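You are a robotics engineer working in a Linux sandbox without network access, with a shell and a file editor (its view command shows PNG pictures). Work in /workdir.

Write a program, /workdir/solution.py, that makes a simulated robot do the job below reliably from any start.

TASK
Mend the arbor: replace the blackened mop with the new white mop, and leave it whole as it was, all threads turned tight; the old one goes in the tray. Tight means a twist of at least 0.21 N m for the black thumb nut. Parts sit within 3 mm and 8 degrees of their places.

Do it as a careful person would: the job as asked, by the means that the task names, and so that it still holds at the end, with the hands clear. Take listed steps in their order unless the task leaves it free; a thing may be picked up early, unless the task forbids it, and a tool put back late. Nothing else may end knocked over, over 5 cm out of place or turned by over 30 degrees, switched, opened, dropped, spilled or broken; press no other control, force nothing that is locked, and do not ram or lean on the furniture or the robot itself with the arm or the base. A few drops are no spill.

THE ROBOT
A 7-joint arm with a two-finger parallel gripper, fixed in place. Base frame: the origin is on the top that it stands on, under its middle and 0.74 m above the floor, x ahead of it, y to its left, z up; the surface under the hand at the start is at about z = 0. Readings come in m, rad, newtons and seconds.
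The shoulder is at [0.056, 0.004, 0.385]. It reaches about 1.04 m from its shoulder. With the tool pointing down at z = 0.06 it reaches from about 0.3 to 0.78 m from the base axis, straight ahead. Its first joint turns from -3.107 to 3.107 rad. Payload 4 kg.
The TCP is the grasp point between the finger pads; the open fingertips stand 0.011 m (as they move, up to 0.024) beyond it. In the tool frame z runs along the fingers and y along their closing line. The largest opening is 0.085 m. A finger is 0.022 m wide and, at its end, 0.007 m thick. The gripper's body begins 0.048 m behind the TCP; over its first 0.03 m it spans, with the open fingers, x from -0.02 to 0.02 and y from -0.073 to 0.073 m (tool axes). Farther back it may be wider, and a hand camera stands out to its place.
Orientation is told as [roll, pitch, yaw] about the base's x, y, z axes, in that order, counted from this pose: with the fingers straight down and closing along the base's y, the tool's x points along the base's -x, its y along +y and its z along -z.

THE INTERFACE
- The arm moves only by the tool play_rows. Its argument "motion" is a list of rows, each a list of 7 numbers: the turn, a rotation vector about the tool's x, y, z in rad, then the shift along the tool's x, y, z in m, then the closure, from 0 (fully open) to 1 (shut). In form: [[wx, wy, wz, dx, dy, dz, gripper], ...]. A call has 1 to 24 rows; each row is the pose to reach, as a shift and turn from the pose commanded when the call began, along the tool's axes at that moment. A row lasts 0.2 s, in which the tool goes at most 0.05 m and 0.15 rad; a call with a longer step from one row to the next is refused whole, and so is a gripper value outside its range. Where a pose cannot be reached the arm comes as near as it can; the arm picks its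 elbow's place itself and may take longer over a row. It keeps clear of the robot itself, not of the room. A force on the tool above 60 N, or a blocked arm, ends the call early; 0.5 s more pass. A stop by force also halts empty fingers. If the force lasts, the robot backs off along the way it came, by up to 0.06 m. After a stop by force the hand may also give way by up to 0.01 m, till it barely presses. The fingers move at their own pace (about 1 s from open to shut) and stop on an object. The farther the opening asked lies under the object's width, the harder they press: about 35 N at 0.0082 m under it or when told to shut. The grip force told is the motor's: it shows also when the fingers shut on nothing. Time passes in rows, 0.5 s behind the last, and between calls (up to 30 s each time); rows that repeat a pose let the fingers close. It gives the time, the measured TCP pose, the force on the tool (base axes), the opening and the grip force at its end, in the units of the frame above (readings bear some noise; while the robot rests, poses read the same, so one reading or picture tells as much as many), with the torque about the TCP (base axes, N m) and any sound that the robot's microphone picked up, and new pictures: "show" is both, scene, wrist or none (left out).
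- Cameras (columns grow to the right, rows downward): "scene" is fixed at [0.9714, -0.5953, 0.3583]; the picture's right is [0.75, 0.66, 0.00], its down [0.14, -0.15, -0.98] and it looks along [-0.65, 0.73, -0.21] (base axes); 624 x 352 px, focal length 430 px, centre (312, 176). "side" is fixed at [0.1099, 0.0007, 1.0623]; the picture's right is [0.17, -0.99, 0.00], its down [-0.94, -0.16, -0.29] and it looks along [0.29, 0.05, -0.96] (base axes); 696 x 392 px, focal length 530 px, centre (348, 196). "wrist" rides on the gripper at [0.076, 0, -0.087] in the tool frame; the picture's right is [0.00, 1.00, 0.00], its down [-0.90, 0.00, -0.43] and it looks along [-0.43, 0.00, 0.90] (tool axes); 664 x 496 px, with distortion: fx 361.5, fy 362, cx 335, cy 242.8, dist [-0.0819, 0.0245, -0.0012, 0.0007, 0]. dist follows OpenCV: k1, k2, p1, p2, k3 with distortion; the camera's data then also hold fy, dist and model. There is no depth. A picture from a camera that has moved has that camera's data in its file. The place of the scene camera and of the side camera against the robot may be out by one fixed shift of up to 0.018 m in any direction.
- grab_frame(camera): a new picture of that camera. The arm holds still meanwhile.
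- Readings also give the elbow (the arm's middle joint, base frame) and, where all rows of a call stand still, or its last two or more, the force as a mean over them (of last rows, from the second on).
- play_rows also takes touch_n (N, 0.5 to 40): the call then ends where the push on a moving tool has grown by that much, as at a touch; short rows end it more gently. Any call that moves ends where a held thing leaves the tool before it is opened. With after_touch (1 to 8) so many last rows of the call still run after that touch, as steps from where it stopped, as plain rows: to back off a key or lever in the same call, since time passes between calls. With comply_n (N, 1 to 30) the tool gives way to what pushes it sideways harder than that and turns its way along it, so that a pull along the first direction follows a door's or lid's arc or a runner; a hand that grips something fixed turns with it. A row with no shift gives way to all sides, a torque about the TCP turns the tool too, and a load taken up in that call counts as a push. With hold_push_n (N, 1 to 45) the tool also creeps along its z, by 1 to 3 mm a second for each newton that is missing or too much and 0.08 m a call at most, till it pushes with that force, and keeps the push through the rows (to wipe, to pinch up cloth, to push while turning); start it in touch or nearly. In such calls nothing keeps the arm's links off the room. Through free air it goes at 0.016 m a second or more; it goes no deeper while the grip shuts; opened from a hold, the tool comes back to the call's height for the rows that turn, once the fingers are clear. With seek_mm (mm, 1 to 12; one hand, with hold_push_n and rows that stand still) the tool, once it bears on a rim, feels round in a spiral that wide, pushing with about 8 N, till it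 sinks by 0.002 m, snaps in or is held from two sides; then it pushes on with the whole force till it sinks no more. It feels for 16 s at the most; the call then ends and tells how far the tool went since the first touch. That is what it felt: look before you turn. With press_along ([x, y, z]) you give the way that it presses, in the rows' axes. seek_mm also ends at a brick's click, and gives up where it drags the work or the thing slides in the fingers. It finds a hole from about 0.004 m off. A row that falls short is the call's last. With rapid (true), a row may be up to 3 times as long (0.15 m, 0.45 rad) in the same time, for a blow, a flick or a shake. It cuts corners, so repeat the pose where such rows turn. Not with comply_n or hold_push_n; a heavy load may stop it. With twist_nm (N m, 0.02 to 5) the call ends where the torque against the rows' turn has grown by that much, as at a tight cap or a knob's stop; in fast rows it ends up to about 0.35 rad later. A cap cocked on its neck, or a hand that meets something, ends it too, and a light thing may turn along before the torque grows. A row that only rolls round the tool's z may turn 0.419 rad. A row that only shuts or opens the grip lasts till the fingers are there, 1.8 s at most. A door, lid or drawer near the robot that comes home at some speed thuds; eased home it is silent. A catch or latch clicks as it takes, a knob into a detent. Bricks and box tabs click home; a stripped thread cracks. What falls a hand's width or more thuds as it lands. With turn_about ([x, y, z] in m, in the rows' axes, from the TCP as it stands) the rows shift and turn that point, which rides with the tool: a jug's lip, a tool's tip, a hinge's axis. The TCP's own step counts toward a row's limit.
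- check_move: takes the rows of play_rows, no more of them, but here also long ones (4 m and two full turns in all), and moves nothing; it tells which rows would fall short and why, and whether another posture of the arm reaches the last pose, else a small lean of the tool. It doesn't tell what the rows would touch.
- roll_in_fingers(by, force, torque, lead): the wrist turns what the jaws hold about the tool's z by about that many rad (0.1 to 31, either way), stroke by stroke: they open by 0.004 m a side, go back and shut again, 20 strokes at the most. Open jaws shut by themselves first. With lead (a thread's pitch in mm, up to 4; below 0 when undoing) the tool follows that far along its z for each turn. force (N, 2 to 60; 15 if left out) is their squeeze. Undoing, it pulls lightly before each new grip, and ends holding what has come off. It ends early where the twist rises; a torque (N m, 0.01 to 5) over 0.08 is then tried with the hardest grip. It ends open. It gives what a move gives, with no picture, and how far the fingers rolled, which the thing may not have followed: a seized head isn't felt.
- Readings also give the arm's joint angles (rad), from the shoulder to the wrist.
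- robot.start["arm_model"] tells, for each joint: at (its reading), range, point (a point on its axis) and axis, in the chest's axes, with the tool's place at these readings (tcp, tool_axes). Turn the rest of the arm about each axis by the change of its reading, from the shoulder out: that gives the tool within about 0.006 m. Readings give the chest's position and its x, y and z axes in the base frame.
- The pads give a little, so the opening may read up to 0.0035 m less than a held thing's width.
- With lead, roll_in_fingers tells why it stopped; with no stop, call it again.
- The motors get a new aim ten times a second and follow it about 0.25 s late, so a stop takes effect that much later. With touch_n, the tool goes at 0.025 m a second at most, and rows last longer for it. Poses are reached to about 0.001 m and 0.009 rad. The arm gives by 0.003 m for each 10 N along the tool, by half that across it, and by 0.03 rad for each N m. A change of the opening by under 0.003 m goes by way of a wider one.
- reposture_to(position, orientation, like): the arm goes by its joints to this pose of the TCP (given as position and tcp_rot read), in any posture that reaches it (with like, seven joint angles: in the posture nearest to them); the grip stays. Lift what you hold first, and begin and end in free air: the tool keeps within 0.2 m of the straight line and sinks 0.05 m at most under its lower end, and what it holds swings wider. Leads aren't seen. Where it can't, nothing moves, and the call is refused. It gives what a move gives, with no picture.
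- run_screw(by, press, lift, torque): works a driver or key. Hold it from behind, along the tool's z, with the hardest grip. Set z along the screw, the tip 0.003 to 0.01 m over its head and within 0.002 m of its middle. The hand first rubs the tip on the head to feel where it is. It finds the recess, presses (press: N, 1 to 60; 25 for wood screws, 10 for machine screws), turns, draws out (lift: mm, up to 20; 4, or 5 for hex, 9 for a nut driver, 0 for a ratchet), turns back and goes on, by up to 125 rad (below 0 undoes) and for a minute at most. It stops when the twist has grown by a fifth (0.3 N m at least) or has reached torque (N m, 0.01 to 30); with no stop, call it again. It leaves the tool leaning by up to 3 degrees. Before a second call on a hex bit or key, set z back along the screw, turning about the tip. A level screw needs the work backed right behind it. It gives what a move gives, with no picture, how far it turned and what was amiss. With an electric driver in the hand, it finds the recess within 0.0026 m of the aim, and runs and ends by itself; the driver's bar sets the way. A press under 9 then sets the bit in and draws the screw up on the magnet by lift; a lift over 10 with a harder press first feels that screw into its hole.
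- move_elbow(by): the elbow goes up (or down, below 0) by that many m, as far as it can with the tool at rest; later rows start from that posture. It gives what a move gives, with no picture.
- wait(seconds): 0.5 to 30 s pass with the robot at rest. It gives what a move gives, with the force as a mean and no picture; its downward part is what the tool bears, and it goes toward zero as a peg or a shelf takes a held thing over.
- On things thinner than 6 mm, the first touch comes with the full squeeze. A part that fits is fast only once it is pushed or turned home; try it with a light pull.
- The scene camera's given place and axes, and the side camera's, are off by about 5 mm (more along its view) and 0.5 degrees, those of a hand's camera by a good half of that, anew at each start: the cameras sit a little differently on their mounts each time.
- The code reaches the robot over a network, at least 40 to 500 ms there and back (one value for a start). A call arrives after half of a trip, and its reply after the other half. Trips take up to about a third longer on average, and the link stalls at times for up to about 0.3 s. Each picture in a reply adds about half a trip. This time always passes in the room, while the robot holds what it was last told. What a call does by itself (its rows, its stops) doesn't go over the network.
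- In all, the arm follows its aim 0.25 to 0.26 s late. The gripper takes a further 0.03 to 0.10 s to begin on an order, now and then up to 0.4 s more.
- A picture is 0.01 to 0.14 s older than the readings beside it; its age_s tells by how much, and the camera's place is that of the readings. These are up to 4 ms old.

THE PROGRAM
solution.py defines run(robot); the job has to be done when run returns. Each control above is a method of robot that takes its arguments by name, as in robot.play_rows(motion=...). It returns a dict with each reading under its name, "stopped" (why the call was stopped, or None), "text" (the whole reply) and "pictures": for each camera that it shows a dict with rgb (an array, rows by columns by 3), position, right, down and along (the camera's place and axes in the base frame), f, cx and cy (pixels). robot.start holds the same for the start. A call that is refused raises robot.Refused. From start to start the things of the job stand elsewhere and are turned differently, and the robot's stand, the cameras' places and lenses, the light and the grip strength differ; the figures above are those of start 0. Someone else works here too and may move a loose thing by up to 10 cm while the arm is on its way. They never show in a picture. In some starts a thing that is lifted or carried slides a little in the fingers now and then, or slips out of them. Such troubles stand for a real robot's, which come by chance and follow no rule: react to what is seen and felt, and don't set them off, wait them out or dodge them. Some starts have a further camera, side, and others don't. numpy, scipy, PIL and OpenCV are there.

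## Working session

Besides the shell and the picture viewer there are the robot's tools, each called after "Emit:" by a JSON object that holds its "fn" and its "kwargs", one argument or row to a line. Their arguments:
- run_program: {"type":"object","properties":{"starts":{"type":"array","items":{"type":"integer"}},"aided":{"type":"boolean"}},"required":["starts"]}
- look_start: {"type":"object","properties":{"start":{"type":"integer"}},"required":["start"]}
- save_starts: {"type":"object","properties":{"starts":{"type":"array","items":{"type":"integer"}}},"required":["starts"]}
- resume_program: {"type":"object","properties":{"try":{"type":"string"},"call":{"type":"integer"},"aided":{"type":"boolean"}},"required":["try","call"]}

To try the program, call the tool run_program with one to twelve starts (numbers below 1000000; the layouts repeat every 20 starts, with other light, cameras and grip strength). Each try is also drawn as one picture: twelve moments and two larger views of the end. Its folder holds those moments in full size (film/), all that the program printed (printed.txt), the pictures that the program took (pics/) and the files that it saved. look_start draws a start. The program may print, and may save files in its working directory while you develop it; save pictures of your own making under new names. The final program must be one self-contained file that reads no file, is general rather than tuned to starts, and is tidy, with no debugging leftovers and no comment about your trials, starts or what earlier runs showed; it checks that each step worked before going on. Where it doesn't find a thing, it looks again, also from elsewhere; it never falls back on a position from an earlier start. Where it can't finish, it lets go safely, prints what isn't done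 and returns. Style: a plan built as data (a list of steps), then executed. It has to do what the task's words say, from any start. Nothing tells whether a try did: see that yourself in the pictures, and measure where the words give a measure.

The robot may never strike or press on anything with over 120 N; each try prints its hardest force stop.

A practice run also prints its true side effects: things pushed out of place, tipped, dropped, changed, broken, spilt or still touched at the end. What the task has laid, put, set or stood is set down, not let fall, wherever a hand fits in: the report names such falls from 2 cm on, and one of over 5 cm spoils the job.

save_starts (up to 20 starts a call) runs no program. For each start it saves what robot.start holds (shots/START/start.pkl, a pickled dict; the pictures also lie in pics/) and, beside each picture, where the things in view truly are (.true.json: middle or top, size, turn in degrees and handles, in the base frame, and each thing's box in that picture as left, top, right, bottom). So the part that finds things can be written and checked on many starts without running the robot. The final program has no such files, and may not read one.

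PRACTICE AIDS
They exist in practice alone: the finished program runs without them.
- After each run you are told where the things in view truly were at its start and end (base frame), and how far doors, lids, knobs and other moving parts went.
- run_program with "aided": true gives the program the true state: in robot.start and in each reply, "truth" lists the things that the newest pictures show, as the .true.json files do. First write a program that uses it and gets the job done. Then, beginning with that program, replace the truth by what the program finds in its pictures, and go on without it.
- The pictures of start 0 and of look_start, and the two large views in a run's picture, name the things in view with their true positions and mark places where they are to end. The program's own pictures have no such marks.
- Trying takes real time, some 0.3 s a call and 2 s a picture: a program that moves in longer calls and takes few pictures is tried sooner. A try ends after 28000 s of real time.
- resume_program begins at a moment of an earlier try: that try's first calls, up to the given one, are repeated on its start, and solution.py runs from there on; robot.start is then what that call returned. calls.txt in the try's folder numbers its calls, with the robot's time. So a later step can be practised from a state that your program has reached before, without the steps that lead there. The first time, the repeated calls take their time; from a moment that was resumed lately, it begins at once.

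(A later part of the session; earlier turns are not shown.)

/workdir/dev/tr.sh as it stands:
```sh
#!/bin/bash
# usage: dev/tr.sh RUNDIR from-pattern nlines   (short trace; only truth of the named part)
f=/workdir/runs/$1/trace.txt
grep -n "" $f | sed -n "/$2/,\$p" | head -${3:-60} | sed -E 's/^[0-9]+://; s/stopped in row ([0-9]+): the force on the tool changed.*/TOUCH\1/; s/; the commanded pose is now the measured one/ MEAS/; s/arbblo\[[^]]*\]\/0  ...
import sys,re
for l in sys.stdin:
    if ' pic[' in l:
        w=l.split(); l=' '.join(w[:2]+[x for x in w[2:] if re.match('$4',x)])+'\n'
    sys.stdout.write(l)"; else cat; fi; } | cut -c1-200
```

```bash
cd /workdir && dev/tr.sh 017_start2 "STEP lay the spacer" 50 'braspa' | grep -v "^part [^s]\|^shape"; grep "check" runs/017_start2/trace.txt | sed -n '1,400p' | cut -d' ' -f2- | sort | uniq -c | sort -rn | head; grep -h "^hold\|^mount\|^tight" runs/017_start*/trace.txt
```

```text
STEP lay the spacer aside
112 209.5 play n3 p[0.5547,-0.0767,0.2107] y3.01 q0.3,0.9,-0.3 F[-0.5, 0.1, -0.2] M0.02 w0.0396  
113 211.4 play n6 p[0.5904,0.1302,0.2118] y-2.92 q0.4,1.0,-0.3 F[0.1, 0.8, 0.3] M0.01 w0.0396  
114 pic[159] braspa[0.634,0.14,0.112]/0
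part spacer [0.6339,0.1402,0.121] 0.749 0.746 0.000 0.750
115 213.1 play n4 p[0.6339,0.1401,0.209] y-2.92 q0.4,1.1,-0.3 F[-0.5, 0.7, 0.8] M0.00 w0.0396  
116 214.8 play{'touch_n': 8} n3 p[0.6342,0.1411,0.1805] y-2.92 q0.4,1.1,-0.3 F[0.2, -0.2, 0.6] M0.01 w0.0396  
117 217.5 play{'touch_n': 8} n10 p[0.6341,0.1399,0.1312] y-2.92 q0.4,1.0,-0.3 F[0.1, 0.7, 0.2] M-0.02 w0.0396  
118 218.9 play n1 p[0.634,0.14,0.1313] y-2.92 q0.4,1.0,-0.3 F[-1.0, 0.7, 0.7] M0.00 w0.0216  
119 222.8 play{'touch_n': 12} n16 p[0.6336,0.1406,0.21] y-2.92 q0.4,1.1,-0.3 F[0.5, -0.6, -0.4] M-0.02 w0.0216  
121 225.7 play n9 p[0.4092,-0.035,0.2094] y3.05 q0.3,0.7,-0.3 F[1.3, 0.3, -0.2] M-0.01 w0.0096 stopped in row 9: the held thing left the tool MEAS ['heard: thud']
PRINT lay the spacer aside: the arm stopped in row 9: the held thing left the tool MEAS
122 226.9 wait{'seconds': 0.5} n0 p[0.4101,-0.0346,0.2094] y3.05 q0.3,0.7,-0.3 F[0.0, -0.2, 0.5] M-0.01 w0.0096  
123 227.9 play n1 p[0.4101,-0.0346,0.2094] y3.05 q0.3,0.7,-0.3 F[-0.6, -0.4, 0.5] M0.01 w0.0217  
124 228.8 play{'touch_n': 25} n1 p[0.4098,-0.0345,0.2103] y3.05 q0.3,0.7,-0.3 F[0.0, 0.7, 0.0] M0.00 w0.0217  
125 230.2 play n4 p[0.4101,-0.0349,0.3493] y3.05 q0.1,1.1,-0.1 F[0.8, -0.7, -0.5] M-0.03 w0.0217  
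126 233.0 repo n0 p[0.5663,0.125,0.4195] y-2.93 q0.0,1.5,-0.0 F[0.2, -0.6, -0.8] M0.00 w0.0217  
127 233.9 play n1 p[0.5662,0.1247,0.4198] y-2.93 q0.0,1.5,-0.0 F[-0.5, 0.3, 0.5] M-0.03 w0.0217  
128 pic[175] braspa[0.265,-0.004,0.01]/90
129 236.4 play n5 p[0.5674,0.1249,0.4189] y1.35 q-0.6,1.6,-1.6 F[-0.6, 0.2, 0.4] M-0.02 w0.0217  
130 pic[177] braspa[0.265,-0.004,0.01]/90
131 240.7 play n10 p[0.5664,0.1249,0.4202] y-0.92 q0.7,1.7,1.5 F[-1.2, 1.2, 0.2] M-0.04 w0.0217  
132 pic[179] braspa[0.265,-0.004,0.01]/90
part spacer [0.2747,-0.0019,0.018] 0.718 0.535 -0.021 0.641
part spacer [0.3492,0.3151,0.018] 0.556 0.462 0.011 0.570
part spacer [0.4195,0.3832,0.018] 0.516 0.822 0.102 0.453
part spacer [0.2668,-0.005,0.018] 0.737 0.860 -0.044 0.672
133 248.0 repo n0 p[0.573,0.091,0.4205] y-2.98 q0.0,1.5,-0.0 F[-0.2, -0.2, -0.4] M-0.04 w0.0217  
134 248.9 play n1 p[0.5731,0.091,0.42] y-2.98 q0.0,1.5,-0.0 F[0.0, 0.8, -1.2] M0.03 w0.0217  
135 pic[199] braspa[0.265,-0.004,0.01]/90
136 251.4 play n5 p[0.5731,0.0914,0.4198] y1.29 q-0.6,1.6,-1.6 F[0.8, -0.3, 0.1] M-0.03 w0.0217  
137 pic[201] braspa[0.265,-0.004,0.01]/90
138 255.6 play n10 p[0.5732,0.0907,0.4204] y-0.98 q0.7,1.7,1.5 F[-0.3, 0.5, -0.3] M-0.01 w0.0217  
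139 pic[203] braspa[0.265,-0.004,0.01]/90
part spacer [0.2747,-0.0019,0.018] 0.718 0.535 -0.021 0.641
     25 check would fall short: row 6 (row 6: joint 4 at its end (1 is at the shoulder); short
     22 check would fall short: row 4, 6 (row 4: joint 4 at its end (1 is at the shoulder); sh
     15 check would fall short: row 5, 7 (row 5: joint 4 at its end (1 is at the shoulder); sh
     10 check would fall short: row 8 (row 8: joint 4 at its end (1 is at the shoulder); short
      9 check would fall short: row 9 (row 9: joint 4, 7 at its end (1 is at the shoulder); sh
      8 check would fall short: row 5 (row 5: joint 4 at its end (1 is at the shoulder); short
      6 check would fall short: row 9 (row 9: joint 4 at its end (1 is at the shoulder); short
      3 check would fall short: row 6 (row 6: joint 4, 7 at its end (1 is at the shoulder); sh
      3 check would fall short: row 3, 5 (row 3: joint 4 at its end (1 is at the shoulder); sh
      1 check would fall short: row 7 (row 7: joint 4, 7 at its end (1 is at the shoulder); sh
mount [-0.85,1.68,-3.95,1.52,-1.07,-1.19] [6, 5] [0.8096,0.3909,0.]
hold white mop [1.89,-0.03,9.85] [2.1,-0.35,9.65] [1.91,-0.35,9.91]
hold spacer [0.1,-0.11,10.98] [-0.07,-0.04,11.13] [-0.04,-0.04,11.08]
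hold red mop [1.33,0.04,9.96] [1.28,-0.13,9.98] [1.08,-0.13,10.25]
hold flange [0.5,-0.03,15.1] [0.34,-0.17,15.] [0.62,-0.18,14.6]
hold thumb nut [1.69,-0.02,13.] [0.86,-0.19,13.33] [1.5,-0.19,12.45]
tight 0.000
mount [1.56,-3.21,-1.08,-3.63,1.4,2.9] [6, 4] [0.3148,0.589,0.]
hold white mop [-0.44,-0.23,10.] [-0.76,-0.16,11.41] [0.07,-0.14,10.4]
hold spacer [0.34,-0.23,10.87] [0.5,-0.3,11.03] [-0.04,-0.31,11.69]
hold red mop [-0.22,-0.19,9.8] [-0.36,0.05,9.79] [-0.83,0.04,10.36]
hold flange [0.54,0.07,15.] [0.33,0.03,15.35] [0.52,0.03,15.1]
hold thumb nut [0.04,-0.22,12.99] [-0.21,-0.22,13.19] [-0.31,-0.23,13.31]
tight 0.000
mount [0.42,-1.8,1.83,1.84,3.89,0.53] [6, 5] [0.5051,0.4379,0.]
hold white mop [-0.97,0.07,9.91] [-0.93,-0.17,10.06] [-0.98,-0.17,10.12]
mount [-2.57,2.22,-3.01,1.77,7.32,-8.15] [6, 5] [0.4601,0.4102,0.]
hold white mop [0.78,0.63,10.11] [0.51,0.66,9.89] [0.4,0.67,10.04]
hold spacer [-0.29,0.56,11.] [-0.21,0.17,10.7] [-1.05,0.2,11.81]
hold red mop [1.26,0.5,9.95] [1.05,0.53,10.51] [1.3,0.52,10.18]
hold flange [0.2,0.67,15.1] [0.36,0.35,15.7] [1.03,0.32,14.75]
hold thumb nut [1.48,0.57,13.1] [1.8,0.65,13.42] [0.62,0.71,15.09]
tight 0.000
```

```bash
cd /workdir && dev/tr.sh 017_start0 "STEP put the nut back" 90 'thunut' | grep -v "^shape" | cut -c1-170
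```

```text
STEP put the nut back
258 403.0 play n5 p[0.508,0.1999,0.2097] y-2.77 q0.6,1.0,-0.5 F[-0.2, -0.1, -0.2] M0.00 w0.0492  
259 404.2 play n3 p[0.5079,0.2008,0.0886] y-2.77 q0.7,0.7,-0.6 F[-0.6, 0.1, 1.5] M0.00 w0.0492  
260 pic[358] thunut[0.537,0.21,0.007]/0
part thumb nut [0.5379,0.2105,0.014] 0.774 1.000 0.021 0.852
261 405.5 play n3 p[0.5386,0.2118,0.0901] y-2.77 q0.7,0.8,-0.6 F[-0.4, 0.4, -0.4] M0.04 w0.0492  
262 406.7 play{'touch_n': 8} n2 p[0.5386,0.2115,0.0734] y-2.77 q0.7,0.8,-0.6 F[-0.9, -0.6, 0.2] M0.01 w0.0492  
263 409.3 play{'touch_n': 8} n10 p[0.5369,0.21,0.0275] y-2.77 q0.8,0.7,-0.6 F[0.3, -0.4, -0.7] M0.00 w0.0492  
264 410.5 play n1 p[0.5368,0.2101,0.0275] y-2.77 q0.8,0.7,-0.6 F[0.0, -0.1, 0.8] M0.02 w0.0313  
265 pic[364] thunut[0.537,0.21,0.007]/0
part thumb nut [0.5384,0.211,0.0146] 0.807 1.000 -0.039 0.805
267 412.7 play n7 p[0.5371,0.2098,0.2841] y-2.77 q0.5,1.2,-0.4 F[0.0, 0.1, -1.1] M0.00 w0.0313  
268 414.2 play n5 p[0.3513,0.1573,0.2797] y-2.72 q0.4,0.9,-0.5 F[0.3, 0.4, -0.1] M-0.01 w0.0313  
269 415.2 play n2 p[0.3491,0.1597,0.2115] y-2.72 q0.5,0.7,-0.6 F[-0.1, 0.2, -0.7] M0.00 w0.0313  
270 pic[370] thunut[0.35,0.16,0.191]/0
part flange [0.3919,0.1797,0.145] 0.736 1.000 -0.006 0.836
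part thumb nut [0.3495,0.1601,0.1985] 0.772 1.000 -0.030 0.891
hold thumb nut [1.69,-0.02,13.] [0.86,-0.19,13.33] [1.5,-0.19,12.45]
271 417.6 play n8 p[0.3899,0.1792,0.2099] y-2.72 q0.5,0.8,-0.6 F[-0.7, 0.6, 0.6] M-0.03 w0.0313  
272 419.7 play{'touch_n': 5} n7 p[0.3912,0.1793,0.1816] y-2.72 q0.6,0.7,-0.7 F[0.2, 1.3, -0.1] M0.02 w0.0313 TOUCH7
273 420.7 play n1 p[0.3911,0.1793,0.1815] y-2.72 q0.6,0.7,-0.7 F[-0.1, -0.1, 0.1] M-0.02 w0.0433  
274 421.6 play n2 p[0.3906,0.18,0.2096] y-2.72 q0.6,0.8,-0.6 F[0.2, 0.3, -0.1] M-0.05 w0.0433  
275 422.6 play n2 p[0.3487,0.1631,0.2102] y-2.72 q0.5,0.7,-0.6 F[-0.7, 0.1, -0.4] M0.02 w0.0433  
276 pic[379] thunut[0.392,0.18,0.161]/0
part thumb nut [0.3916,0.1793,0.1681] 0.762 1.000 -0.011 0.797
STEP tighten the nut
277 423.7 play n2 p[0.3508,0.1595,0.2782] y-2.72 q0.4,0.9,-0.5 F[-0.7, -0.7, 0.1] M0.04 w0.0492  
278 427.7 play n17 p[0.4323,0.1596,0.2806] y-0.46 q0.9,1.3,1.4 F[-1.6, -0.1, 0.3] M0.05 w0.0492  
279 428.8 play n2 p[0.4321,0.1623,0.2099] y-0.46 q1.0,1.2,1.3 F[0.1, 0.2, 0.6] M0.01 w0.0492  
280 pic[385] thunut[0.392,0.18,0.161]/0
part thumb nut [0.3912,0.1797,0.1681] 0.750 1.000 0.017 0.766
281 430.3 play n4 p[0.39,0.1795,0.211] y-0.46 q1.0,1.1,1.2 F[0.1, 0.4, -0.1] M0.01 w0.0492  
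282 432.1 play{'touch_n': 8} n6 p[0.3911,0.1789,0.1813] y-0.46 q1.1,1.1,1.2 F[-0.4, 0.2, -0.2] M-0.03 w0.0492  
283 433.3 play n1 p[0.3915,0.1797,0.1816] y-0.46 q1.1,1.1,1.2 F[0.8, 1.4, 0.1] M0.02 w0.0312  
284 434.1 play n1 p[0.3915,0.1797,0.1816] y-0.46 q1.1,1.1,1.2 F[-1.2, 1.4, 2.6] M-0.03 w0.0312  
285 438.1 play{'twist_nm': 0.17} n12 p[0.3915,0.1795,0.1801] y1.32 q-0.9,0.9,-1.4 F[-1.6, -1.8, 4.2] M0.02 w0.0312  
286 439.5 play n1 p[0.3916,0.1795,0.1801] y1.32 q-0.9,0.9,-1.4 F[-0.3, -0.3, 1.1] M0.01 w0.0421  
287 443.3 play n12 p[0.3921,0.1806,0.1788] y-0.46 q1.0,0.9,1.3 F[0.1, 0.1, 0.4] M-0.02 w0.0421  
288 444.5 play n1 p[0.3913,0.1796,0.1785] y-0.46 q1.0,0.9,1.2 F[0.4, 0.0, 0.3] M-0.02 w0.0308  
289 448.3 play{'twist_nm': 0.17} n12 p[0.3917,0.1797,0.1773] y1.31 q-0.9,0.9,-1.4 F[0.9, -3.4, 0.3] M0.00 w0.0308  
290 449.3 play n1 p[0.3909,0.1799,0.1773] y1.32 q-0.9,0.9,-1.4 F[-0.4, 0.3, 1.0] M0.01 w0.0417  
291 453.8 play n12 p[0.3911,0.1794,0.1775] y-0.46 q1.1,1.0,1.2 F[1.2, 0.3, 0.1] M0.00 w0.0417  
292 455.0 play n1 p[0.3913,0.1798,0.1777] y-0.46 q1.1,1.0,1.2 F[0.5, 2.2, 0.8] M0.00 w0.0308  
293 458.8 play{'twist_nm': 0.17} n12 p[0.3911,0.1788,0.1765] y1.32 q-0.9,0.9,-1.4 F[1.6, -1.3, 0.5] M-0.04 w0.0305  
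294 459.8 play n1 p[0.3906,0.179,0.1762] y1.32 q-0.9,0.9,-1.4 F[1.3, -1.0, 0.0] M-0.01 w0.0425  
295 463.8 play n12 p[0.3911,0.179,0.1765] y-0.46 q0.9,0.8,1.3 F[0.4, -0.8, 0.7] M0.02 w0.0425  
296 464.9 play n1 p[0.3912,0.1797,0.1765] y-0.46 q0.9,0.8,1.3 F[0.5, 1.7, 1.2] M0.03 w0.0311  
297 468.8 play{'twist_nm': 0.17} n12 p[0.3914,0.1793,0.1756] y1.32 q-1.0,0.9,-1.4 F[-1.1, 0.3, -0.1] M0.03 w0.0311  
298 469.9 play n1 p[0.3911,0.1787,0.1751] y1.32 q-1.0,0.9,-1.4 F[1.1, 0.1, 0.5] M0.02 w0.0421  
299 473.8 play n12 p[0.3914,0.1784,0.1767] y-0.46 q0.9,0.9,1.3 F[-0.2, 0.2, -0.1] M0.00 w0.0421  
300 475.0 play n1 p[0.3917,0.1794,0.1768] y-0.46 q0.9,0.9,1.3 F[1.2, 3.1, 0.7] M0.02 w0.0303  
301 478.9 play{'twist_nm': 0.17} n12 p[0.3916,0.1797,0.1756] y1.32 q-0.8,0.8,-1.5 F[1.6, 0.7, 0.7] M-0.06 w0.0303  
302 479.9 play n1 p[0.3907,0.1791,0.1747] y1.32 q-0.8,0.8,-1.5 F[0.3, 0.3, -0.3] M-0.01 w0.0424  
303 483.8 play n12 p[0.3907,0.1792,0.1757] y-0.46 q1.0,0.9,1.3 F[-1.0, -0.1, 0.5] M-0.01 w0.0424  
304 485.0 play n1 p[0.3906,0.18,0.1757] y-0.46 q1.0,0.9,1.3 F[1.7, 1.6, 0.4] M0.07 w0.0311  
305 488.9 play{'twist_nm': 0.17} n12 p[0.3913,0.1786,0.1746] y1.32 q-0.9,0.8,-1.4 F[0.3, -2.2, 3.8] M0.02 w0.0309  
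306 490.3 play n1 p[0.3913,0.1786,0.1746] y1.31 q-0.9,0.8,-1.4 F[0.3, 0.4, 0.3] M0.03 w0.0422  
307 494.2 play n12 p[0.3909,0.1794,0.1728] y-0.46 q1.1,1.0,1.2 F[-0.9, -0.3, -0.6] M0.03 w0.0422  
308 495.4 play n1 p[0.3911,0.1795,0.1727] y-0.46 q1.0,1.0,1.2 F[0.7, 0.8, 0.2] M-0.02 w0.0309  
309 499.3 play{'twist_nm': 0.17} n12 p[0.3914,0.1794,0.1716] y1.32 q-0.7,0.7,-1.6 F[0.6, -0.6, 0.1] M-0.04 w0.0309  
310 500.3 play n1 p[0.3914,0.1794,0.1716] y1.32 q-0.7,0.7,-1.6 F[-0.7, -0.4, -0.4] M0.02 w0.0417  
311 504.4 play n12 p[0.3909,0.1798,0.1729] y-0.46 q1.0,1.0,1.2 F[-0.3, 0.4, 0.1] M0.01 w0.0417  
312 506.3 play n1 p[0.3907,0.1799,0.1728] y-0.46 q1.0,0.9,1.2 F[-1.7, -1.2, 1.1] M0.05 w0.0306  
313 510.1 play{'twist_nm': 0.17} n12 p[0.3911,0.1786,0.1712] y1.31 q-0.7,0.7,-1.6 F[0.2, -3.7, 0.6] M0.02 w0.0302  
314 511.5 play n1 p[0.391,0.1788,0.1712] y1.31 q-0.7,0.7,-1.6 F[0.1, 0.7, -0.6] M0.00 w0.0425  
315 515.5 play n12 p[0.3926,0.1797,0.171] y-0.46 q0.9,0.9,1.3 F[0.6, -0.8, -0.5] M-0.01 w0.0425  
316 516.6 play n1 p[0.3919,0.1792,0.1709] y-0.47 q0.9,0.9,1.3 F[1.3, -0.4, 1.5] M0.02 w0.0311  
317 518.9 play{'twist_nm': 0.17} n12 p[0.3908,0.179,0.1704] y-2.40 q0.1,0.6,0.1 F[0.0, 0.4, -1.1] M-0.11 w0.0311 stopped in row 7: the torque grew by the amount asked MEA
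318 526.2 play{'twist_nm': 0.36} n24 p[0.3906,0.1792,0.1699] y-2.92 q-0.0,0.5,-0.3 F[-1.1, -0.9, -0.8] M0.02 w0.0300 stopped in row 19: the torque grew by the amount aske
319 527.3 play{'twist_nm': 0.3} n8 p[0.3905,0.1793,0.1699] y-2.94 q-0.0,0.5,-0.3 F[-0.3, 1.3, -0.6] M-0.06 w0.0300 stopped in row 3: the torque grew by the amount asked M
320 528.3 play n1 p[0.3905,0.1792,0.1699] y-2.93 q-0.0,0.5,-0.3 F[0.2, 0.6, -0.4] M0.00 w0.0452  
321 529.4 play n3 p[0.3921,0.1799,0.2098] y-2.93 q-0.0,0.7,-0.3 F[0.3, 0.0, -0.1] M-0.01 w0.0452  
tight 0.000
322 530.2 repo n0 p[0.391,0.1793,0.2094] y-2.94 q-0.0,0.7,-0.3 F[-0.6, 0.3, 0.6] M0.03 w0.0452  
323 531.2 play n2 p[0.3512,0.1625,0.2125] y-2.71 q0.0,0.6,-0.1 F[-0.1, -0.6, -0.1] M0.05 w0.0452  
324 pic[431] thunut[0.391,0.18,0.152]/0
part thumb nut [0.3915,0.1796,0.159] 0.796 1.000 -0.006 0.849
STEP stand clear
325 532.7 play n4 p[0.3512,0.1614,0.3492] y-2.71 q0.0,1.1,-0.1 F[-1.3, 0.1, -0.2] M-0.02 w0.0452  
326 534.6 repo n0 p[0.3916,0.1793,0.4205] y-2.72 q0.1,1.4,-0.2 F[0.3, 0.4, -0.3] M-0.02 w0.0452  
327 535.4 play n1 p[0.3913,0.1796,0.4202] y-2.71 q0.1,1.4,-0.2 F[0.1, 0.4, -0.4] M0.02 w0.0452  
328 pic[437] thunut[0.391,0.18,0.152]/0
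329 537.9 play n5 p[0.3907,0.1806,0.4202] y1.57 q-0.2,1.4,-1.9 F[0.0, 0.4, 0.3] M-0.02 w0.0452  
330 pic[439] thunut[0.391,0.18,0.152]/0
331 541.9 play n10 p[0.3916,0.1798,0.4203] y-0.71 q0.6,1.6,1.2 F[0.3, 0.9, 0.6] M-0.04 w0.0452  
332 pic[441] thunut[0.391,0.18,0.152]/0
part blackened mop [0.613,0.0225,0.016] 0.797 0.967 0.005 0.854
part blackened mop [0.6132,0.0235,0.016] 0.590 0.509 0.011 0.562
```

```bash
cd /workdir
cp solution.py dev/sol_017.py; nproc
```

```text
2
```

Emit:
{"fn": "run_program", "kwargs": {
  "starts": [5,7,8,9,10,11,12,13,14,15,16,17],
  "aided": true
}}

```text
start 5: the program ran to its end; ended at 681 s after 329 calls; force stops 0; side effects: none; picture: runs/018_start5/film.png
truly, at the start (base frame, m): arbor block middle [0.533, 0.034, 0.083], turned -68.0 degrees; yellow sisal mop middle [0.533, 0.034, 0.062], turned -68.0 degrees; white mop middle [0.694, -0.025, 0.008], turned 17.0 degrees; brass spacer middle [0.533, 0.034, 0.112], turned -68.0 degrees; red felt mop middle [0.533, 0.034, 0.128], turned -68.0 degrees; steel flange middle [0.533, 0.034, 0.14], turned -68.0 degrees; black thumb nut middle [0.533, 0.034, 0.152], turned -68.0 degrees; blackened mop middle [0.533, 0.034, 0.095], turned -68.0 degrees; scrap top [0.828, -0.026, 0.004], turned -31.0 degrees; arbor leaflet middle [0.36, 0.265, 0.133], turned 10.0 degrees
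truly, at the end (base frame, m): arbor block middle [0.532, 0.034, 0.083], turned -68.0 degrees; yellow sisal mop middle [0.532, 0.034, 0.062], turned -68.0 degrees; brass spacer middle [0.532, 0.034, 0.078], turned -68.0 degrees; white mop middle [0.532, 0.034, 0.095], turned 21.0 degrees; brass spacer middle [0.533, 0.034, 0.112], turned -71.0 degrees; red felt mop middle [0.532, 0.034, 0.128], turned -73.0 degrees; steel flange middle [0.532, 0.034, 0.14], turned -72.0 degrees; black thumb nut middle [0.532, 0.034, 0.152], turned -43.0 degrees; blackened mop middle [0.834, -0.024, 0.012], turned -73.0 degrees; scrap top [0.829, -0.026, 0.004], turned -31.0 degrees; arbor leaflet middle [0.36, 0.265, 0.133], turned 10.0 degrees
put the blackened mop in the tray: the arm out of reach
put the blackened mop in the tray: the arm out of reach
put the blackened mop in the tray: the arm out of reach
put the blackened mop in the tray: the arm out of reach
Done: the white mop is on, the nut is tight and the blackened mop is in the tray.
real 875 s

start 7: the program ran to its end; ended at 615 s after 309 calls; force stops 0; side effects: none; picture: runs/018_start7/film.png
truly, at the start (base frame, m): arbor block middle [0.593, 0.106, 0.083], turned 13.0 degrees; yellow sisal mop middle [0.593, 0.106, 0.062], turned 13.0 degrees; white mop middle [0.576, -0.049, 0.008], turned -106.0 degrees; brass spacer middle [0.593, 0.106, 0.112], turned 13.0 degrees; red felt mop middle [0.593, 0.106, 0.128], turned 13.0 degrees; steel flange middle [0.593, 0.106, 0.14], turned 13.0 degrees; black thumb nut middle [0.593, 0.106, 0.152], turned 13.0 degrees; blackened mop middle [0.593, 0.106, 0.095], turned 13.0 degrees; scrap top [0.773, 0.031, 0.004], turned -8.0 degrees
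truly, at the end (base frame, m): arbor block middle [0.59, 0.104, 0.083], turned 13.0 degrees; yellow sisal mop middle [0.59, 0.104, 0.062], turned 12.0 degrees; white mop middle [0.59, 0.104, 0.095], turned -97.0 degrees; brass spacer middle [0.59, 0.104, 0.112], turned 7.0 degrees; red felt mop middle [0.59, 0.104, 0.128], turned 9.0 degrees; steel flange middle [0.59, 0.104, 0.14], turned 6.0 degrees; black thumb nut middle [0.59, 0.104, 0.152], turned 41.0 degrees; blackened mop middle [0.776, 0.031, 0.012], turned 6.0 degrees; scrap top [0.773, 0.031, 0.004], turned -8.0 degrees
Done: the white mop is on, the nut is tight and the blackened mop is in the tray.
real 824 s

start 8: the program ran to its end; ended at 586 s after 332 calls; force stops 0; side effects: none; picture: runs/018_start8/film.png
truly, at the start (base frame, m): arbor block middle [0.434, -0.152, 0.083], turned -119.0 degrees; steel flange middle [0.434, -0.152, 0.05], turned -119.0 degrees; yellow sisal mop middle [0.434, -0.152, 0.062], turned -119.0 degrees; brass spacer middle [0.434, -0.152, 0.078], turned -119.0 degrees; white mop middle [0.514, -0.352, 0.008], turned 36.0 degrees; brass spacer middle [0.434, -0.152, 0.112], turned -119.0 degrees; red felt mop middle [0.434, -0.152, 0.128], turned -119.0 degrees; steel flange middle [0.434, -0.152, 0.14], turned -119.0 degrees; black thumb nut middle [0.434, -0.152, 0.152], turned -119.0 degrees; blackened mop middle [0.434, -0.152, 0.095], turned -119.0 degrees; scrap top [0.704, -0.31, 0.004], turned -68.0 degrees
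truly, at the end (base frame, m): arbor block middle [0.434, -0.151, 0.083], turned -119.0 degrees; steel flange middle [0.434, -0.151, 0.05], turned -120.0 degrees; yellow sisal mop middle [0.434, -0.151, 0.062], turned -120.0 degrees; brass spacer middle [0.434, -0.151, 0.078], turned -120.0 degrees; white mop middle [0.434, -0.151, 0.095], turned 49.0 degrees; brass spacer middle [0.434, -0.151, 0.112], turned -127.0 degrees; red felt mop middle [0.434, -0.151, 0.128], turned -123.0 degrees; steel flange middle [0.434, -0.151, 0.14], turned -122.0 degrees; black thumb nut middle [0.434, -0.151, 0.152], turned -96.0 degrees; blackened mop middle [0.71, -0.314, 0.012], turned -123.0 degrees; scrap top [0.704, -0.311, 0.004], turned -68.0 degrees; arbor leaflet middle [0.495, 0.124, 0.133], turned -43.0 degrees
put the blackened mop in the tray: the arm stopped in row 14: the held thing left the tool; the commanded pose is now the measured one
Done: the white mop is on, the nut is tight and the blackened mop is in the tray.
real 782 s

start 9: the program ran to its end; ended at 552 s after 309 calls; force stops 0; side effects: none; picture: runs/018_start9/film.png
truly, at the start (base frame, m): arbor block middle [0.503, 0.343, 0.083], turned -24.0 degrees; steel flange middle [0.503, 0.343, 0.05], turned -24.0 degrees; yellow sisal mop middle [0.503, 0.343, 0.062], turned -24.0 degrees; brass spacer middle [0.503, 0.343, 0.078], turned -24.0 degrees; white mop middle [0.574, 0.115, 0.008], turned -37.0 degrees; brass spacer middle [0.503, 0.343, 0.112], turned -24.0 degrees; red felt mop middle [0.503, 0.343, 0.128], turned -24.0 degrees; steel flange middle [0.503, 0.343, 0.14], turned -24.0 degrees; black thumb nut middle [0.503, 0.343, 0.152], turned -24.0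 degrees; blackened mop middle [0.503, 0.343, 0.095], turned -24.0 degrees; scrap top [0.693, 0.339, 0.004], turned 8.0 degrees; arbor leaflet middle [0.32, 0.549, 0.133], turned 5.0 degrees
truly, at the end (base frame, m): arbor block middle [0.503, 0.343, 0.083], turned -24.0 degrees; steel flange middle [0.503, 0.343, 0.05], turned -25.0 degrees; yellow sisal mop middle [0.503, 0.343, 0.062], turned -25.0 degrees; brass spacer middle [0.503, 0.343, 0.078], turned -25.0 degrees; white mop middle [0.503, 0.343, 0.095], turned -15.0 degrees; brass spacer middle [0.503, 0.343, 0.112], turned -28.0 degrees; red felt mop middle [0.503, 0.343, 0.128], turned -28.0 degrees; steel flange middle [0.503, 0.343, 0.14], turned -52.0 degrees; black thumb nut middle [0.503, 0.343, 0.152], turned 4.0 degrees; blackened mop middle [0.695, 0.341, 0.012], turned -32.0 degrees; scrap top [0.694, 0.339, 0.004], turned 8.0 degrees; arbor leaflet middle [0.32, 0.549, 0.133], turned 5.0 degrees
Done: the white mop is on, the nut is tight and the blackened mop is in the tray.
real 766 s

start 10: the program ran to its end; ended at 682 s after 348 calls; force stops 0; side effects: none; picture: runs/018_start10/film.png
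truly, at the start (base frame, m): arbor block middle [0.43, 0.117, 0.083], turned 15.0 degrees; yellow sisal mop middle [0.43, 0.117, 0.062], turned 15.0 degrees; white mop middle [0.584, 0.007, 0.008], turned -158.0 degrees; brass spacer middle [0.43, 0.117, 0.112], turned 15.0 degrees; red felt mop middle [0.43, 0.117, 0.128], turned 15.0 degrees; steel flange middle [0.43, 0.117, 0.14], turned 15.0 degrees; black thumb nut middle [0.43, 0.117, 0.152], turned 15.0 degrees; blackened mop middle [0.43, 0.117, 0.095], turned 15.0 degrees; scrap top [0.559, -0.14, 0.004], turned 76.0 degrees
truly, at the end (base frame, m): arbor block middle [0.43, 0.117, 0.083], turned 15.0 degrees; yellow sisal mop middle [0.43, 0.117, 0.062], turned 15.0 degrees; white mop middle [0.43, 0.117, 0.095], turned 164.0 degrees; brass spacer middle [0.43, 0.117, 0.112], turned 15.0 degrees; red felt mop middle [0.43, 0.117, 0.128], turned 14.0 degrees; steel flange middle [0.43, 0.117, 0.14], turned 14.0 degrees; black thumb nut middle [0.43, 0.117, 0.152], turned 44.0 degrees; blackened mop middle [0.56, -0.139, 0.012], turned -13.0 degrees; scrap top [0.559, -0.14, 0.004], turned 76.0 degrees
put the white mop on: the fingers didn't close on the white mop
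Done: the white mop is on, the nut is tight and the blackened mop is in the tray.
real 885 s

start 11: the program ran to its end; ended at 608 s after 334 calls; force stops 0; side effects: none; picture: runs/018_start11/film.png
truly, at the start (base frame, m): arbor block middle [0.618, 0.233, 0.083], turned -103.0 degrees; steel flange middle [0.618, 0.233, 0.05], turned -103.0 degrees; yellow sisal mop middle [0.618, 0.233, 0.062], turned -103.0 degrees; brass spacer middle [0.618, 0.233, 0.078], turned -103.0 degrees; white mop middle [0.547, -0.037, 0.008], turned 25.0 degrees; brass spacer middle [0.618, 0.233, 0.112], turned -103.0 degrees; red felt mop middle [0.618, 0.233, 0.128], turned -103.0 degrees; steel flange middle [0.618, 0.233, 0.14], turned -103.0 degrees; black thumb nut middle [0.618, 0.233, 0.152], turned -103.0 degrees; blackened mop middle [0.618, 0.233, 0.095], turned -103.0 degrees; scrap top [0.424, 0.15, 0.004], turned 37.0 degrees
truly, at the end (base frame, m): arbor block middle [0.618, 0.233, 0.083], turned -103.0 degrees; steel flange middle [0.618, 0.233, 0.05], turned -103.0 degrees; yellow sisal mop middle [0.618, 0.233, 0.062], turned -103.0 degrees; brass spacer middle [0.618, 0.233, 0.078], turned -103.0 degrees; white mop middle [0.618, 0.233, 0.095], turned -38.0 degrees; brass spacer middle [0.618, 0.233, 0.112], turned -105.0 degrees; red felt mop middle [0.618, 0.233, 0.128], turned -106.0 degrees; steel flange middle [0.618, 0.233, 0.14], turned -104.0 degrees; black thumb nut middle [0.618, 0.233, 0.152], turned -92.0 degrees; blackened mop middle [0.424, 0.146, 0.012], turned -103.0 degrees; scrap top [0.424, 0.15, 0.004], turned 37.0 degrees; tray middle [0.424, 0.15, 0.013], turned 37.0 degrees; arbor leaflet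 middle [0.813, 0.111, 0.133], turned -136.0 degrees
put the flange back: the fingers didn't close on the flange
Done: the white mop is on, the nut is tight and the blackened mop is in the tray.
real 776 s

start 12: the program ran to its end; ended at 599 s after 324 calls; force stops 0; side effects: none; picture: runs/018_start12/film.png
truly, at the start (base frame, m): arbor block middle [0.372, 0.268, 0.083], turned 22.0 degrees; yellow sisal mop middle [0.372, 0.268, 0.062], turned 22.0 degrees; white mop middle [0.313, 0.402, 0.008], turned 37.0 degrees; red felt mop middle [0.372, 0.268, 0.128], turned 22.0 degrees; steel flange middle [0.372, 0.268, 0.14], turned 22.0 degrees; black thumb nut middle [0.372, 0.268, 0.152], turned 22.0 degrees; blackened mop middle [0.372, 0.268, 0.095], turned 22.0 degrees; scrap top [0.563, 0.585, 0.004], turned 34.0 degrees
truly, at the end (base frame, m): arbor block middle [0.372, 0.268, 0.083], turned 22.0 degrees; yellow sisal mop middle [0.372, 0.268, 0.062], turned 21.0 degrees; white mop middle [0.372, 0.268, 0.095], turned 18.0 degrees; red felt mop middle [0.372, 0.269, 0.128], turned 18.0 degrees; steel flange middle [0.372, 0.268, 0.14], turned 19.0 degrees; black thumb nut middle [0.372, 0.268, 0.152], turned 48.0 degrees; blackened mop middle [0.561, 0.59, 0.012], turned 169.0 degrees; scrap top [0.563, 0.585, 0.004], turned 34.0 degrees
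Done: the white mop is on, the nut is tight and the blackened mop is in the tray.
real 803 s

start 13: the program ran to its end; ended at 516 s after 306 calls; force stops 0; side effects: none; picture: runs/018_start13/film.png
truly, at the start (base frame, m): arbor block middle [0.535, 0.352, 0.083], turned -178.0 degrees; yellow sisal mop middle [0.535, 0.352, 0.062], turned -178.0 degrees; white mop middle [0.5, 0.116, 0.008], turned -71.0 degrees; brass spacer middle [0.535, 0.352, 0.112], turned -178.0 degrees; red felt mop middle [0.535, 0.352, 0.128], turned -178.0 degrees; steel flange middle [0.535, 0.352, 0.14], turned -178.0 degrees; black thumb nut middle [0.535, 0.352, 0.152], turned -178.0 degrees; blackened mop middle [0.535, 0.352, 0.095], turned -178.0 degrees; scrap top [0.405, 0.236, 0.004], turned 119.0 degrees
truly, at the end (base frame, m): arbor block middle [0.535, 0.352, 0.083], turned -178.0 degrees; yellow sisal mop middle [0.535, 0.352, 0.062], turned -178.0 degrees; white mop middle [0.535, 0.352, 0.095], turned -70.0 degrees; brass spacer middle [0.535, 0.352, 0.112], turned 177.0 degrees; red felt mop middle [0.534, 0.352, 0.128], turned 178.0 degrees; steel flange middle [0.535, 0.352, 0.14], turned 177.0 degrees; black thumb nut middle [0.535, 0.352, 0.152], turned -149.0 degrees; blackened mop middle [0.408, 0.232, 0.012], turned 180.0 degrees; scrap top [0.405, 0.236, 0.004], turned 119.0 degrees; tray middle [0.405, 0.236, 0.013], turned 119.0 degrees
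Done: the white mop is on, the nut is tight and the blackened mop is in the tray.
real 713 s

start 14: the program ran to its end; ended at 509 s after 314 calls; force stops 0; side effects: none; picture: runs/018_start14/film.png
truly, at the start (base frame, m): arbor block middle [0.521, 0.097, 0.083], turned 28.0 degrees; yellow sisal mop middle [0.521, 0.097, 0.062], turned 28.0 degrees; white mop middle [0.636, -0.13, 0.008], turned -20.0 degrees; brass spacer middle [0.521, 0.097, 0.112], turned 28.0 degrees; red felt mop middle [0.521, 0.097, 0.128], turned 28.0 degrees; steel flange middle [0.521, 0.097, 0.14], turned 28.0 degrees; black thumb nut middle [0.521, 0.097, 0.152], turned 28.0 degrees; blackened mop middle [0.521, 0.097, 0.095], turned 28.0 degrees; scrap top [0.718, 0.054, 0.004], turned 155.0 degrees
truly, at the end (base frame, m): arbor block middle [0.521, 0.096, 0.083], turned 28.0 degrees; yellow sisal mop middle [0.521, 0.096, 0.062], turned 28.0 degrees; white mop middle [0.521, 0.096, 0.095], turned 3.0 degrees; brass spacer middle [0.521, 0.097, 0.112], turned 26.0 degrees; red felt mop middle [0.52, 0.096, 0.128], turned 25.0 degrees; steel flange middle [0.521, 0.096, 0.14], turned 26.0 degrees; black thumb nut middle [0.521, 0.096, 0.152], turned 54.0 degrees; blackened mop middle [0.721, 0.056, 0.012], turned -112.0 degrees; scrap top [0.718, 0.054, 0.004], turned 155.0 degrees
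Done: the white mop is on, the nut is tight and the blackened mop is in the tray.
real 697 s

start 15: the program ran to its end; ended at 689 s after 347 calls; force stops 0; side effects: none; picture: runs/018_start15/film.png
truly, at the start (base frame, m): arbor block middle [0.619, 0.291, 0.083], turned -20.0 degrees; steel flange middle [0.619, 0.291, 0.05], turned -20.0 degrees; yellow sisal mop middle [0.619, 0.291, 0.062], turned -20.0 degrees; brass spacer middle [0.619, 0.291, 0.078], turned -20.0 degrees; white mop middle [0.683, 0.062, 0.008], turned 136.0 degrees; brass spacer middle [0.619, 0.291, 0.112], turned -20.0 degrees; red felt mop middle [0.619, 0.291, 0.128], turned -20.0 degrees; steel flange middle [0.619, 0.291, 0.14], turned -20.0 degrees; black thumb nut middle [0.619, 0.291, 0.152], turned -20.0 degrees; blackened mop middle [0.619, 0.291, 0.095], turned -20.0 degrees; scrap top [0.83, 0.196, 0.004], turned -18.0 degrees; arbor leaflet middle [0.299, 0.394, 0.133], turned 13.0 degrees
truly, at the end (base frame, m): arbor block middle [0.619, 0.291, 0.083], turned -20.0 degrees; steel flange middle [0.619, 0.291, 0.05], turned -21.0 degrees; yellow sisal mop middle [0.619, 0.291, 0.062], turned -21.0 degrees; brass spacer middle [0.619, 0.291, 0.078], turned -21.0 degrees; white mop middle [0.619, 0.291, 0.095], turned 156.0 degrees; brass spacer middle [0.619, 0.292, 0.112], turned -63.0 degrees; red felt mop middle [0.619, 0.291, 0.128], turned -22.0 degrees; steel flange middle [0.619, 0.292, 0.14], turned -22.0 degrees; black thumb nut middle [0.619, 0.291, 0.152], turned 9.0 degrees; blackened mop middle [0.834, 0.2, 0.012], turned -150.0 degrees; scrap top [0.83, 0.196, 0.004], turned -18.0 degrees
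put the spacer back: the fingers didn't close on the spacer
Done: the white mop is on, the nut is tight and the blackened mop is in the tray.
real 862 s

start 16: the program ran to its end; ended at 540 s after 320 calls; force stops 0; side effects: none; picture: runs/018_start16/film.png
truly, at the start (base frame, m): arbor block middle [0.452, 0.056, 0.083], turned 41.0 degrees; yellow sisal mop middle [0.452, 0.056, 0.062], turned 41.0 degrees; brass spacer middle [0.452, 0.056, 0.078], turned 41.0 degrees; white mop middle [0.419, 0.194, 0.008], turned -3.0 degrees; brass spacer middle [0.452, 0.056, 0.112], turned 41.0 degrees; red felt mop middle [0.452, 0.056, 0.128], turned 41.0 degrees; steel flange middle [0.452, 0.056, 0.14], turned 41.0 degrees; black thumb nut middle [0.452, 0.056, 0.152], turned 41.0 degrees; blackened mop middle [0.452, 0.056, 0.095], turned 41.0 degrees; scrap top [0.727, 0.084, 0.004], turned -11.0 degrees; arbor leaflet middle [0.266, 0.375, 0.133], turned 11.0 degrees
truly, at the end (base frame, m): arbor block middle [0.451, 0.056, 0.083], turned 41.0 degrees; yellow sisal mop middle [0.451, 0.056, 0.062], turned 41.0 degrees; brass spacer middle [0.451, 0.056, 0.078], turned 41.0 degrees; white mop middle [0.452, 0.056, 0.095], turned -11.0 degrees; brass spacer middle [0.451, 0.056, 0.112], turned 41.0 degrees; red felt mop middle [0.452, 0.056, 0.128], turned 39.0 degrees; steel flange middle [0.451, 0.056, 0.14], turned 40.0 degrees; black thumb nut middle [0.451, 0.056, 0.152], turned 60.0 degrees; blackened mop middle [0.73, 0.084, 0.012], turned 41.0 degrees; scrap top [0.728, 0.085, 0.004], turned -11.0 degrees
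lay the spacer aside: the arm stopped in row 2: the held thing left the tool; the commanded pose is now the measured one
Done: the white mop is on, the nut is tight and the blackened mop is in the tray.
real 724 s

start 17: the program ran to its end; ended at 621 s after 317 calls; force stops 0; side effects: none; picture: runs/018_start17/film.png
truly, at the start (base frame, m): arbor block middle [0.498, 0.321, 0.083], turned 21.0 degrees; steel flange middle [0.498, 0.321, 0.05], turned 21.0 degrees; yellow sisal mop middle [0.498, 0.321, 0.062], turned 21.0 degrees; brass spacer middle [0.498, 0.321, 0.078], turned 21.0 degrees; white mop middle [0.491, 0.126, 0.008], turned 134.0 degrees; brass spacer middle [0.498, 0.321, 0.112], turned 21.0 degrees; red felt mop middle [0.498, 0.321, 0.128], turned 21.0 degrees; steel flange middle [0.498, 0.321, 0.14], turned 21.0 degrees; black thumb nut middle [0.498, 0.321, 0.152], turned 21.0 degrees; blackened mop middle [0.498, 0.321, 0.095], turned 21.0 degrees; scrap top [0.537, -0.017, 0.004], turned 32.0 degrees
truly, at the end (base frame, m): arbor block middle [0.497, 0.315, 0.083], turned 21.0 degrees; yellow sisal mop middle [0.497, 0.315, 0.062], turned 20.0 degrees; brass spacer middle [0.497, 0.315, 0.078], turned 20.0 degrees; white mop middle [0.497, 0.315, 0.095], turned 148.0 degrees; brass spacer middle [0.497, 0.315, 0.112], turned 18.0 degrees; red felt mop middle [0.497, 0.315, 0.128], turned 16.0 degrees; steel flange middle [0.497, 0.315, 0.14], turned 17.0 degrees; black thumb nut middle [0.497, 0.315, 0.152], turned 63.0 degrees; blackened mop middle [0.543, -0.019, 0.012], turned -150.0 degrees; scrap top [0.537, -0.017, 0.004], turned 32.0 degrees
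Done: the white mop is on, the nut is tight and the blackened mop is in the tray.
real 819 s
```

```bash
cd /workdir
dev/tr.sh 018_start5 "STEP put the blackened" 34 'blamop' | grep -v "^part\|^shape" | cut -c1-210; echo; for s in 8 16; do grep -B3 -A12 "held thing left" runs/018_start$s/trace.txt | grep -v "^part\|^shape\|PRINT" | sed -E 's/arbblo.*(braspa\[[^]]*\]\/[0-9]+).*(blamop\S*)/\1 \2/' | cut -c1-170; echo; done
```

```text
STEP put the blackened mop in the tray
132 280.9 play n3 p[0.6222,0.111,0.2081] y-2.96 q0.6,1.1,-0.4 F[0.5, -0.3, -1.1] M0.03 w0.0738  
133 284.0 play n10 p[0.5137,0.0746,0.2093] y2.01 q0.3,0.8,-1.6 F[0.0, -0.6, 0.2] M-0.03 w0.0738  
134 pic[180] blamop[0.532,0.034,0.095]/0
135 286.9 play n5 p[0.5309,0.0366,0.2088] y2.00 q0.8,0.8,-2.2 F[0.4, 0.6, -0.5] M0.03 w0.0738  
136 289.8 play{'touch_n': 8} n4 p[0.5321,0.0359,0.1624] y2.00 q0.9,0.7,-2.3 F[0.7, 0.3, 0.1] M-0.04 w0.0738  
137 292.9 play{'touch_n': 8} n11 p[0.5306,0.0355,0.1116] y2.00 q1.0,0.6,-2.4 F[0.0, 0.7, 0.3] M-0.03 w0.0738  
138 294.5 play n1 p[0.5308,0.0357,0.1118] y2.00 q1.0,0.6,-2.4 F[0.4, 0.5, 0.6] M-0.01 w0.0561  
139 299.5 play{'touch_n': 12} n20 p[0.5305,0.0358,0.2082] y2.00 q0.8,0.8,-2.2 F[0.3, -0.6, -0.7] M0.03 w0.0561  
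141 301.4 play n2 p[0.5303,0.0368,0.2797] y2.00 q0.8,1.0,-2.1 F[0.2, -0.1, -0.6] M-0.01 w0.0561  
142 304.2 play n7 p[0.7866,0.0921,0.28] y1.91 q0.6,1.6,-1.5 F[-0.2, 0.2, -0.1] M0.01 w0.0561  
143 305.6 play n2 p[0.7865,0.0912,0.2104] y1.92 q0.6,1.5,-1.7 F[0.7, 0.0, 0.4] M-0.01 w0.0561  
144 pic[191] blamop[0.787,0.089,0.193]/1
145 309.0 play n7 p[0.8311,-0.0233,0.2085] y1.91 q0.6,1.5,-1.5 F[-0.1, -0.8, -0.9] M0.03 w0.0561  
146 311.3 play n6 p[0.8321,-0.0232,0.0645] y1.91 q0.5,1.3,-1.6 F[-0.1, 0.4, 0.2] M0.01 w0.0561  
147 314.2 play{'touch_n': 3} n9 p[0.8334,-0.0218,0.0291] y1.92 q0.6,1.3,-1.6 F[-0.2, -0.3, 0.5] M0.01 w0.0561 TOUCH9
148 pic[196] blamop[0.834,-0.024,0.012]/1
149 316.4 play n1 p[0.8324,-0.0225,0.029] y1.92 q0.6,1.3,-1.6 F[-0.1, 0.5, 0.1] M0.04 w0.0662  
150 318.6 play n6 p[0.8318,-0.0231,0.0905] y1.92 q0.6,1.3,-1.6 F[0.8, -0.1, 1.0] M0.02 w0.0662  
151 320.3 play n3 p[0.8335,-0.0233,0.2098] y1.91 q0.6,1.5,-1.4 F[0.2, -0.8, -0.2] M-0.01 w0.0662  
152 321.9 play n3 p[0.7934,0.0862,0.2111] y1.91 q0.6,1.5,-1.6 F[-0.1, 0.4, -0.2] M0.00 w0.0662  
153 pic[201] blamop[0.834,-0.024,0.012]/0
154 325.1 play n4 p[0.7914,0.0891,0.2911] y1.92 q0.5,1.7,-1.5 F[0.1, -0.2, 0.0] M0.03 w0.0662  ['out of reach, approached as far as the arm can: row 3 (row 3: joint 4 at its end (1 is at the shoulder)
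PRINT put the blackened mop in the tray: the arm out of reach
155 326.6 wait{'seconds': 0.5} n0 p[0.7914,0.0891,0.2911] y1.92 q0.5,1.7,-1.5 F[0.5, 0.6, -0.1] M0.01 w0.0662  
156 328.0 play n1 p[0.7914,0.0891,0.2911] y1.92 q0.5,1.7,-1.5 F[0.1, -0.5, 0.1] M0.02 w0.0781  
157 330.1 play n2 p[0.7897,0.0878,0.31] y1.91 q0.4,1.8,-1.4 F[-0.4, 0.4, -0.7] M0.05 w0.0781  ['out of reach, approached as far as the arm can: row 1 (row 1: joint 4 at its end (1 is at the shoulder);
PRINT put the blackened mop in the tray: the arm out of reach
158 331.6 wait{'seconds': 0.5} n0 p[0.7896,0.0878,0.3099] y1.91 q0.4,1.8,-1.4 F[0.1, 0.5, -0.8] M0.00 w0.0781  
159 333.7 play n1 p[0.7901,0.087,0.3109] y1.91 q0.4,1.8,-1.4 F[-0.6, -0.2, -0.1] M-0.01 w0.0849  

137 240.1 play{'touch_n': 8} n4 p[0.4341,-0.1466,0.164] y1.61 q1.1,0.7,-2.6 F[0.2, 0.6, -0.8] M0.01 w0.0744  
138 243.0 play{'touch_n': 8} n11 p[0.4348,-0.1501,0.1128] y1.61 q1.2,0.6,-2.7 F[0.9, 0.2, 1.4] M-0.01 w0.0744  
139 244.4 play n1 p[0.4344,-0.15,0.1128] y1.60 q1.2,0.6,-2.8 F[-0.3, 0.4, -0.7] M0.03 w0.0559  
140 247.8 play{'touch_n': 12} n20 p[0.4349,-0.1484,0.1739] y1.60 q1.1,0.7,-2.5 F[1.2, -0.3, 0.3] M-0.01 w0.0446 stopped in row 14: the held thing left the tool; the comma
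141 249.0 wait{'seconds': 0.5} n0 p[0.435,-0.1483,0.1739] y1.60 q1.1,0.7,-2.5 F[0.6, 0.5, -0.6] M-0.02 w0.0446  
142 250.1 play n1 p[0.435,-0.1483,0.1739] y1.60 q1.1,0.7,-2.5 F[0.7, 0.6, 0.1] M0.00 w0.0564  
143 252.3 play{'touch_n': 25} n8 p[0.4341,-0.1483,0.2092] y1.60 q1.0,0.8,-2.4 F[-0.4, 0.4, -0.7] M-0.01 w0.0564  
144 253.2 repo n0 p[0.4351,-0.1484,0.2101] y1.60 q1.0,0.8,-2.4 F[-1.2, 0.0, 0.0] M-0.03 w0.0564  
145 256.0 play n10 p[0.391,-0.1366,0.2099] y2.81 q0.7,0.8,-0.7 F[-0.5, 0.1, 0.1] M0.01 w0.0743  
146 pic[196] braspa[0.534,-0.256,0.009]/0 blamop[0.434,-0.152,0.095]/0
148 259.0 play n9 p[0.4325,-0.1072,0.2101] y1.60 q0.5,0.8,-1.7 F[0.4, -0.3, -0.5] M0.01 w0.0743  
149 pic[200] braspa[0.534,-0.256,0.009]/0 blamop[0.434,-0.152,0.095]/0
150 260.9 play n5 p[0.4337,-0.1487,0.2096] y1.61 q1.0,0.9,-2.5 F[-0.4, 0.8, -0.3] M0.01 w0.0743  
151 263.5 play{'touch_n': 8} n4 p[0.4335,-0.1482,0.1634] y1.61 q1.2,0.8,-2.6 F[-0.5, -0.2, 0.4] M-0.01 w0.0743  

125 220.9 play n3 p[0.5266,-0.0214,0.0899] y3.10 q0.6,0.6,-0.5 F[-0.5, 0.6, -0.2] M0.01 w0.0209  
126 pic[172] arbblo[0.452,0.056,0.083]/0 whimop[0.419,0.194,0.008]/0 felmop[0.537,0.176,0.007]/0 stefla[0.482,-0.089,0.005]/0 thunut[0.597,0.086,0.007]/0 blamop[0.452,0.0
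127 222.5 play n3 p[0.5726,-0.0234,0.0897] y3.10 q0.6,0.7,-0.5 F[-0.7, 1.2, -0.1] M-0.01 w0.0197  
128 223.6 play n2 p[0.5711,-0.0232,0.0765] y3.10 q0.6,0.7,-0.5 F[0.5, -0.4, -1.0] M0.03 w0.0097 stopped in row 2: the held thing left the tool; the commanded pose is now 
129 224.7 wait{'seconds': 0.5} n0 p[0.5715,-0.0234,0.0766] y3.10 q0.6,0.7,-0.5 F[0.2, 0.1, -0.9] M0.03 w0.0097  
130 225.8 play n1 p[0.5715,-0.0233,0.0766] y3.10 q0.6,0.7,-0.5 F[-0.5, 0.5, -0.8] M-0.04 w0.0216  
131 231.2 play{'touch_n': 25} n24 p[0.5713,-0.0245,0.1959] y3.10 q0.5,0.9,-0.4 F[0.3, 0.6, 0.2] M-0.01 w0.0216  
132 232.5 play{'touch_n': 25} n3 p[0.5714,-0.0243,0.2107] y3.10 q0.5,1.0,-0.4 F[-0.4, 0.0, 0.1] M0.01 w0.0216  
133 234.1 play n4 p[0.5719,-0.0243,0.3511] y3.10 q0.4,1.3,-0.3 F[-1.0, -0.8, 0.2] M-0.02 w0.0216  
134 235.9 repo n0 p[0.4509,0.0562,0.4205] y-3.02 q0.1,1.4,-0.1 F[0.2, 0.8, -0.3] M-0.03 w0.0216  
135 236.7 play n1 p[0.4519,0.0557,0.4201] y-3.02 q0.1,1.4,-0.1 F[-0.4, 0.1, 0.5] M0.01 w0.0216  
136 pic[183] braspa[0.572,-0.024,0.009]/0 blamop[0.452,0.056,0.095]/0
137 239.2 play n5 p[0.4514,0.0563,0.42] y1.26 q-0.2,1.4,-1.7 F[-0.4, -0.1, 0.0] M-0.04 w0.0216  
138 pic[185] braspa[0.572,-0.024,0.009]/0 blamop[0.452,0.056,0.095]/0
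139 243.3 play n10 p[0.4522,0.0564,0.4197] y-1.02 q0.7,1.6,1.2 F[-0.7, 0.4, -0.3] M-0.02 w0.0216  
140 pic[187] braspa[0.572,-0.024,0.009]/0 blamop[0.452,0.056,0.095]/0
```

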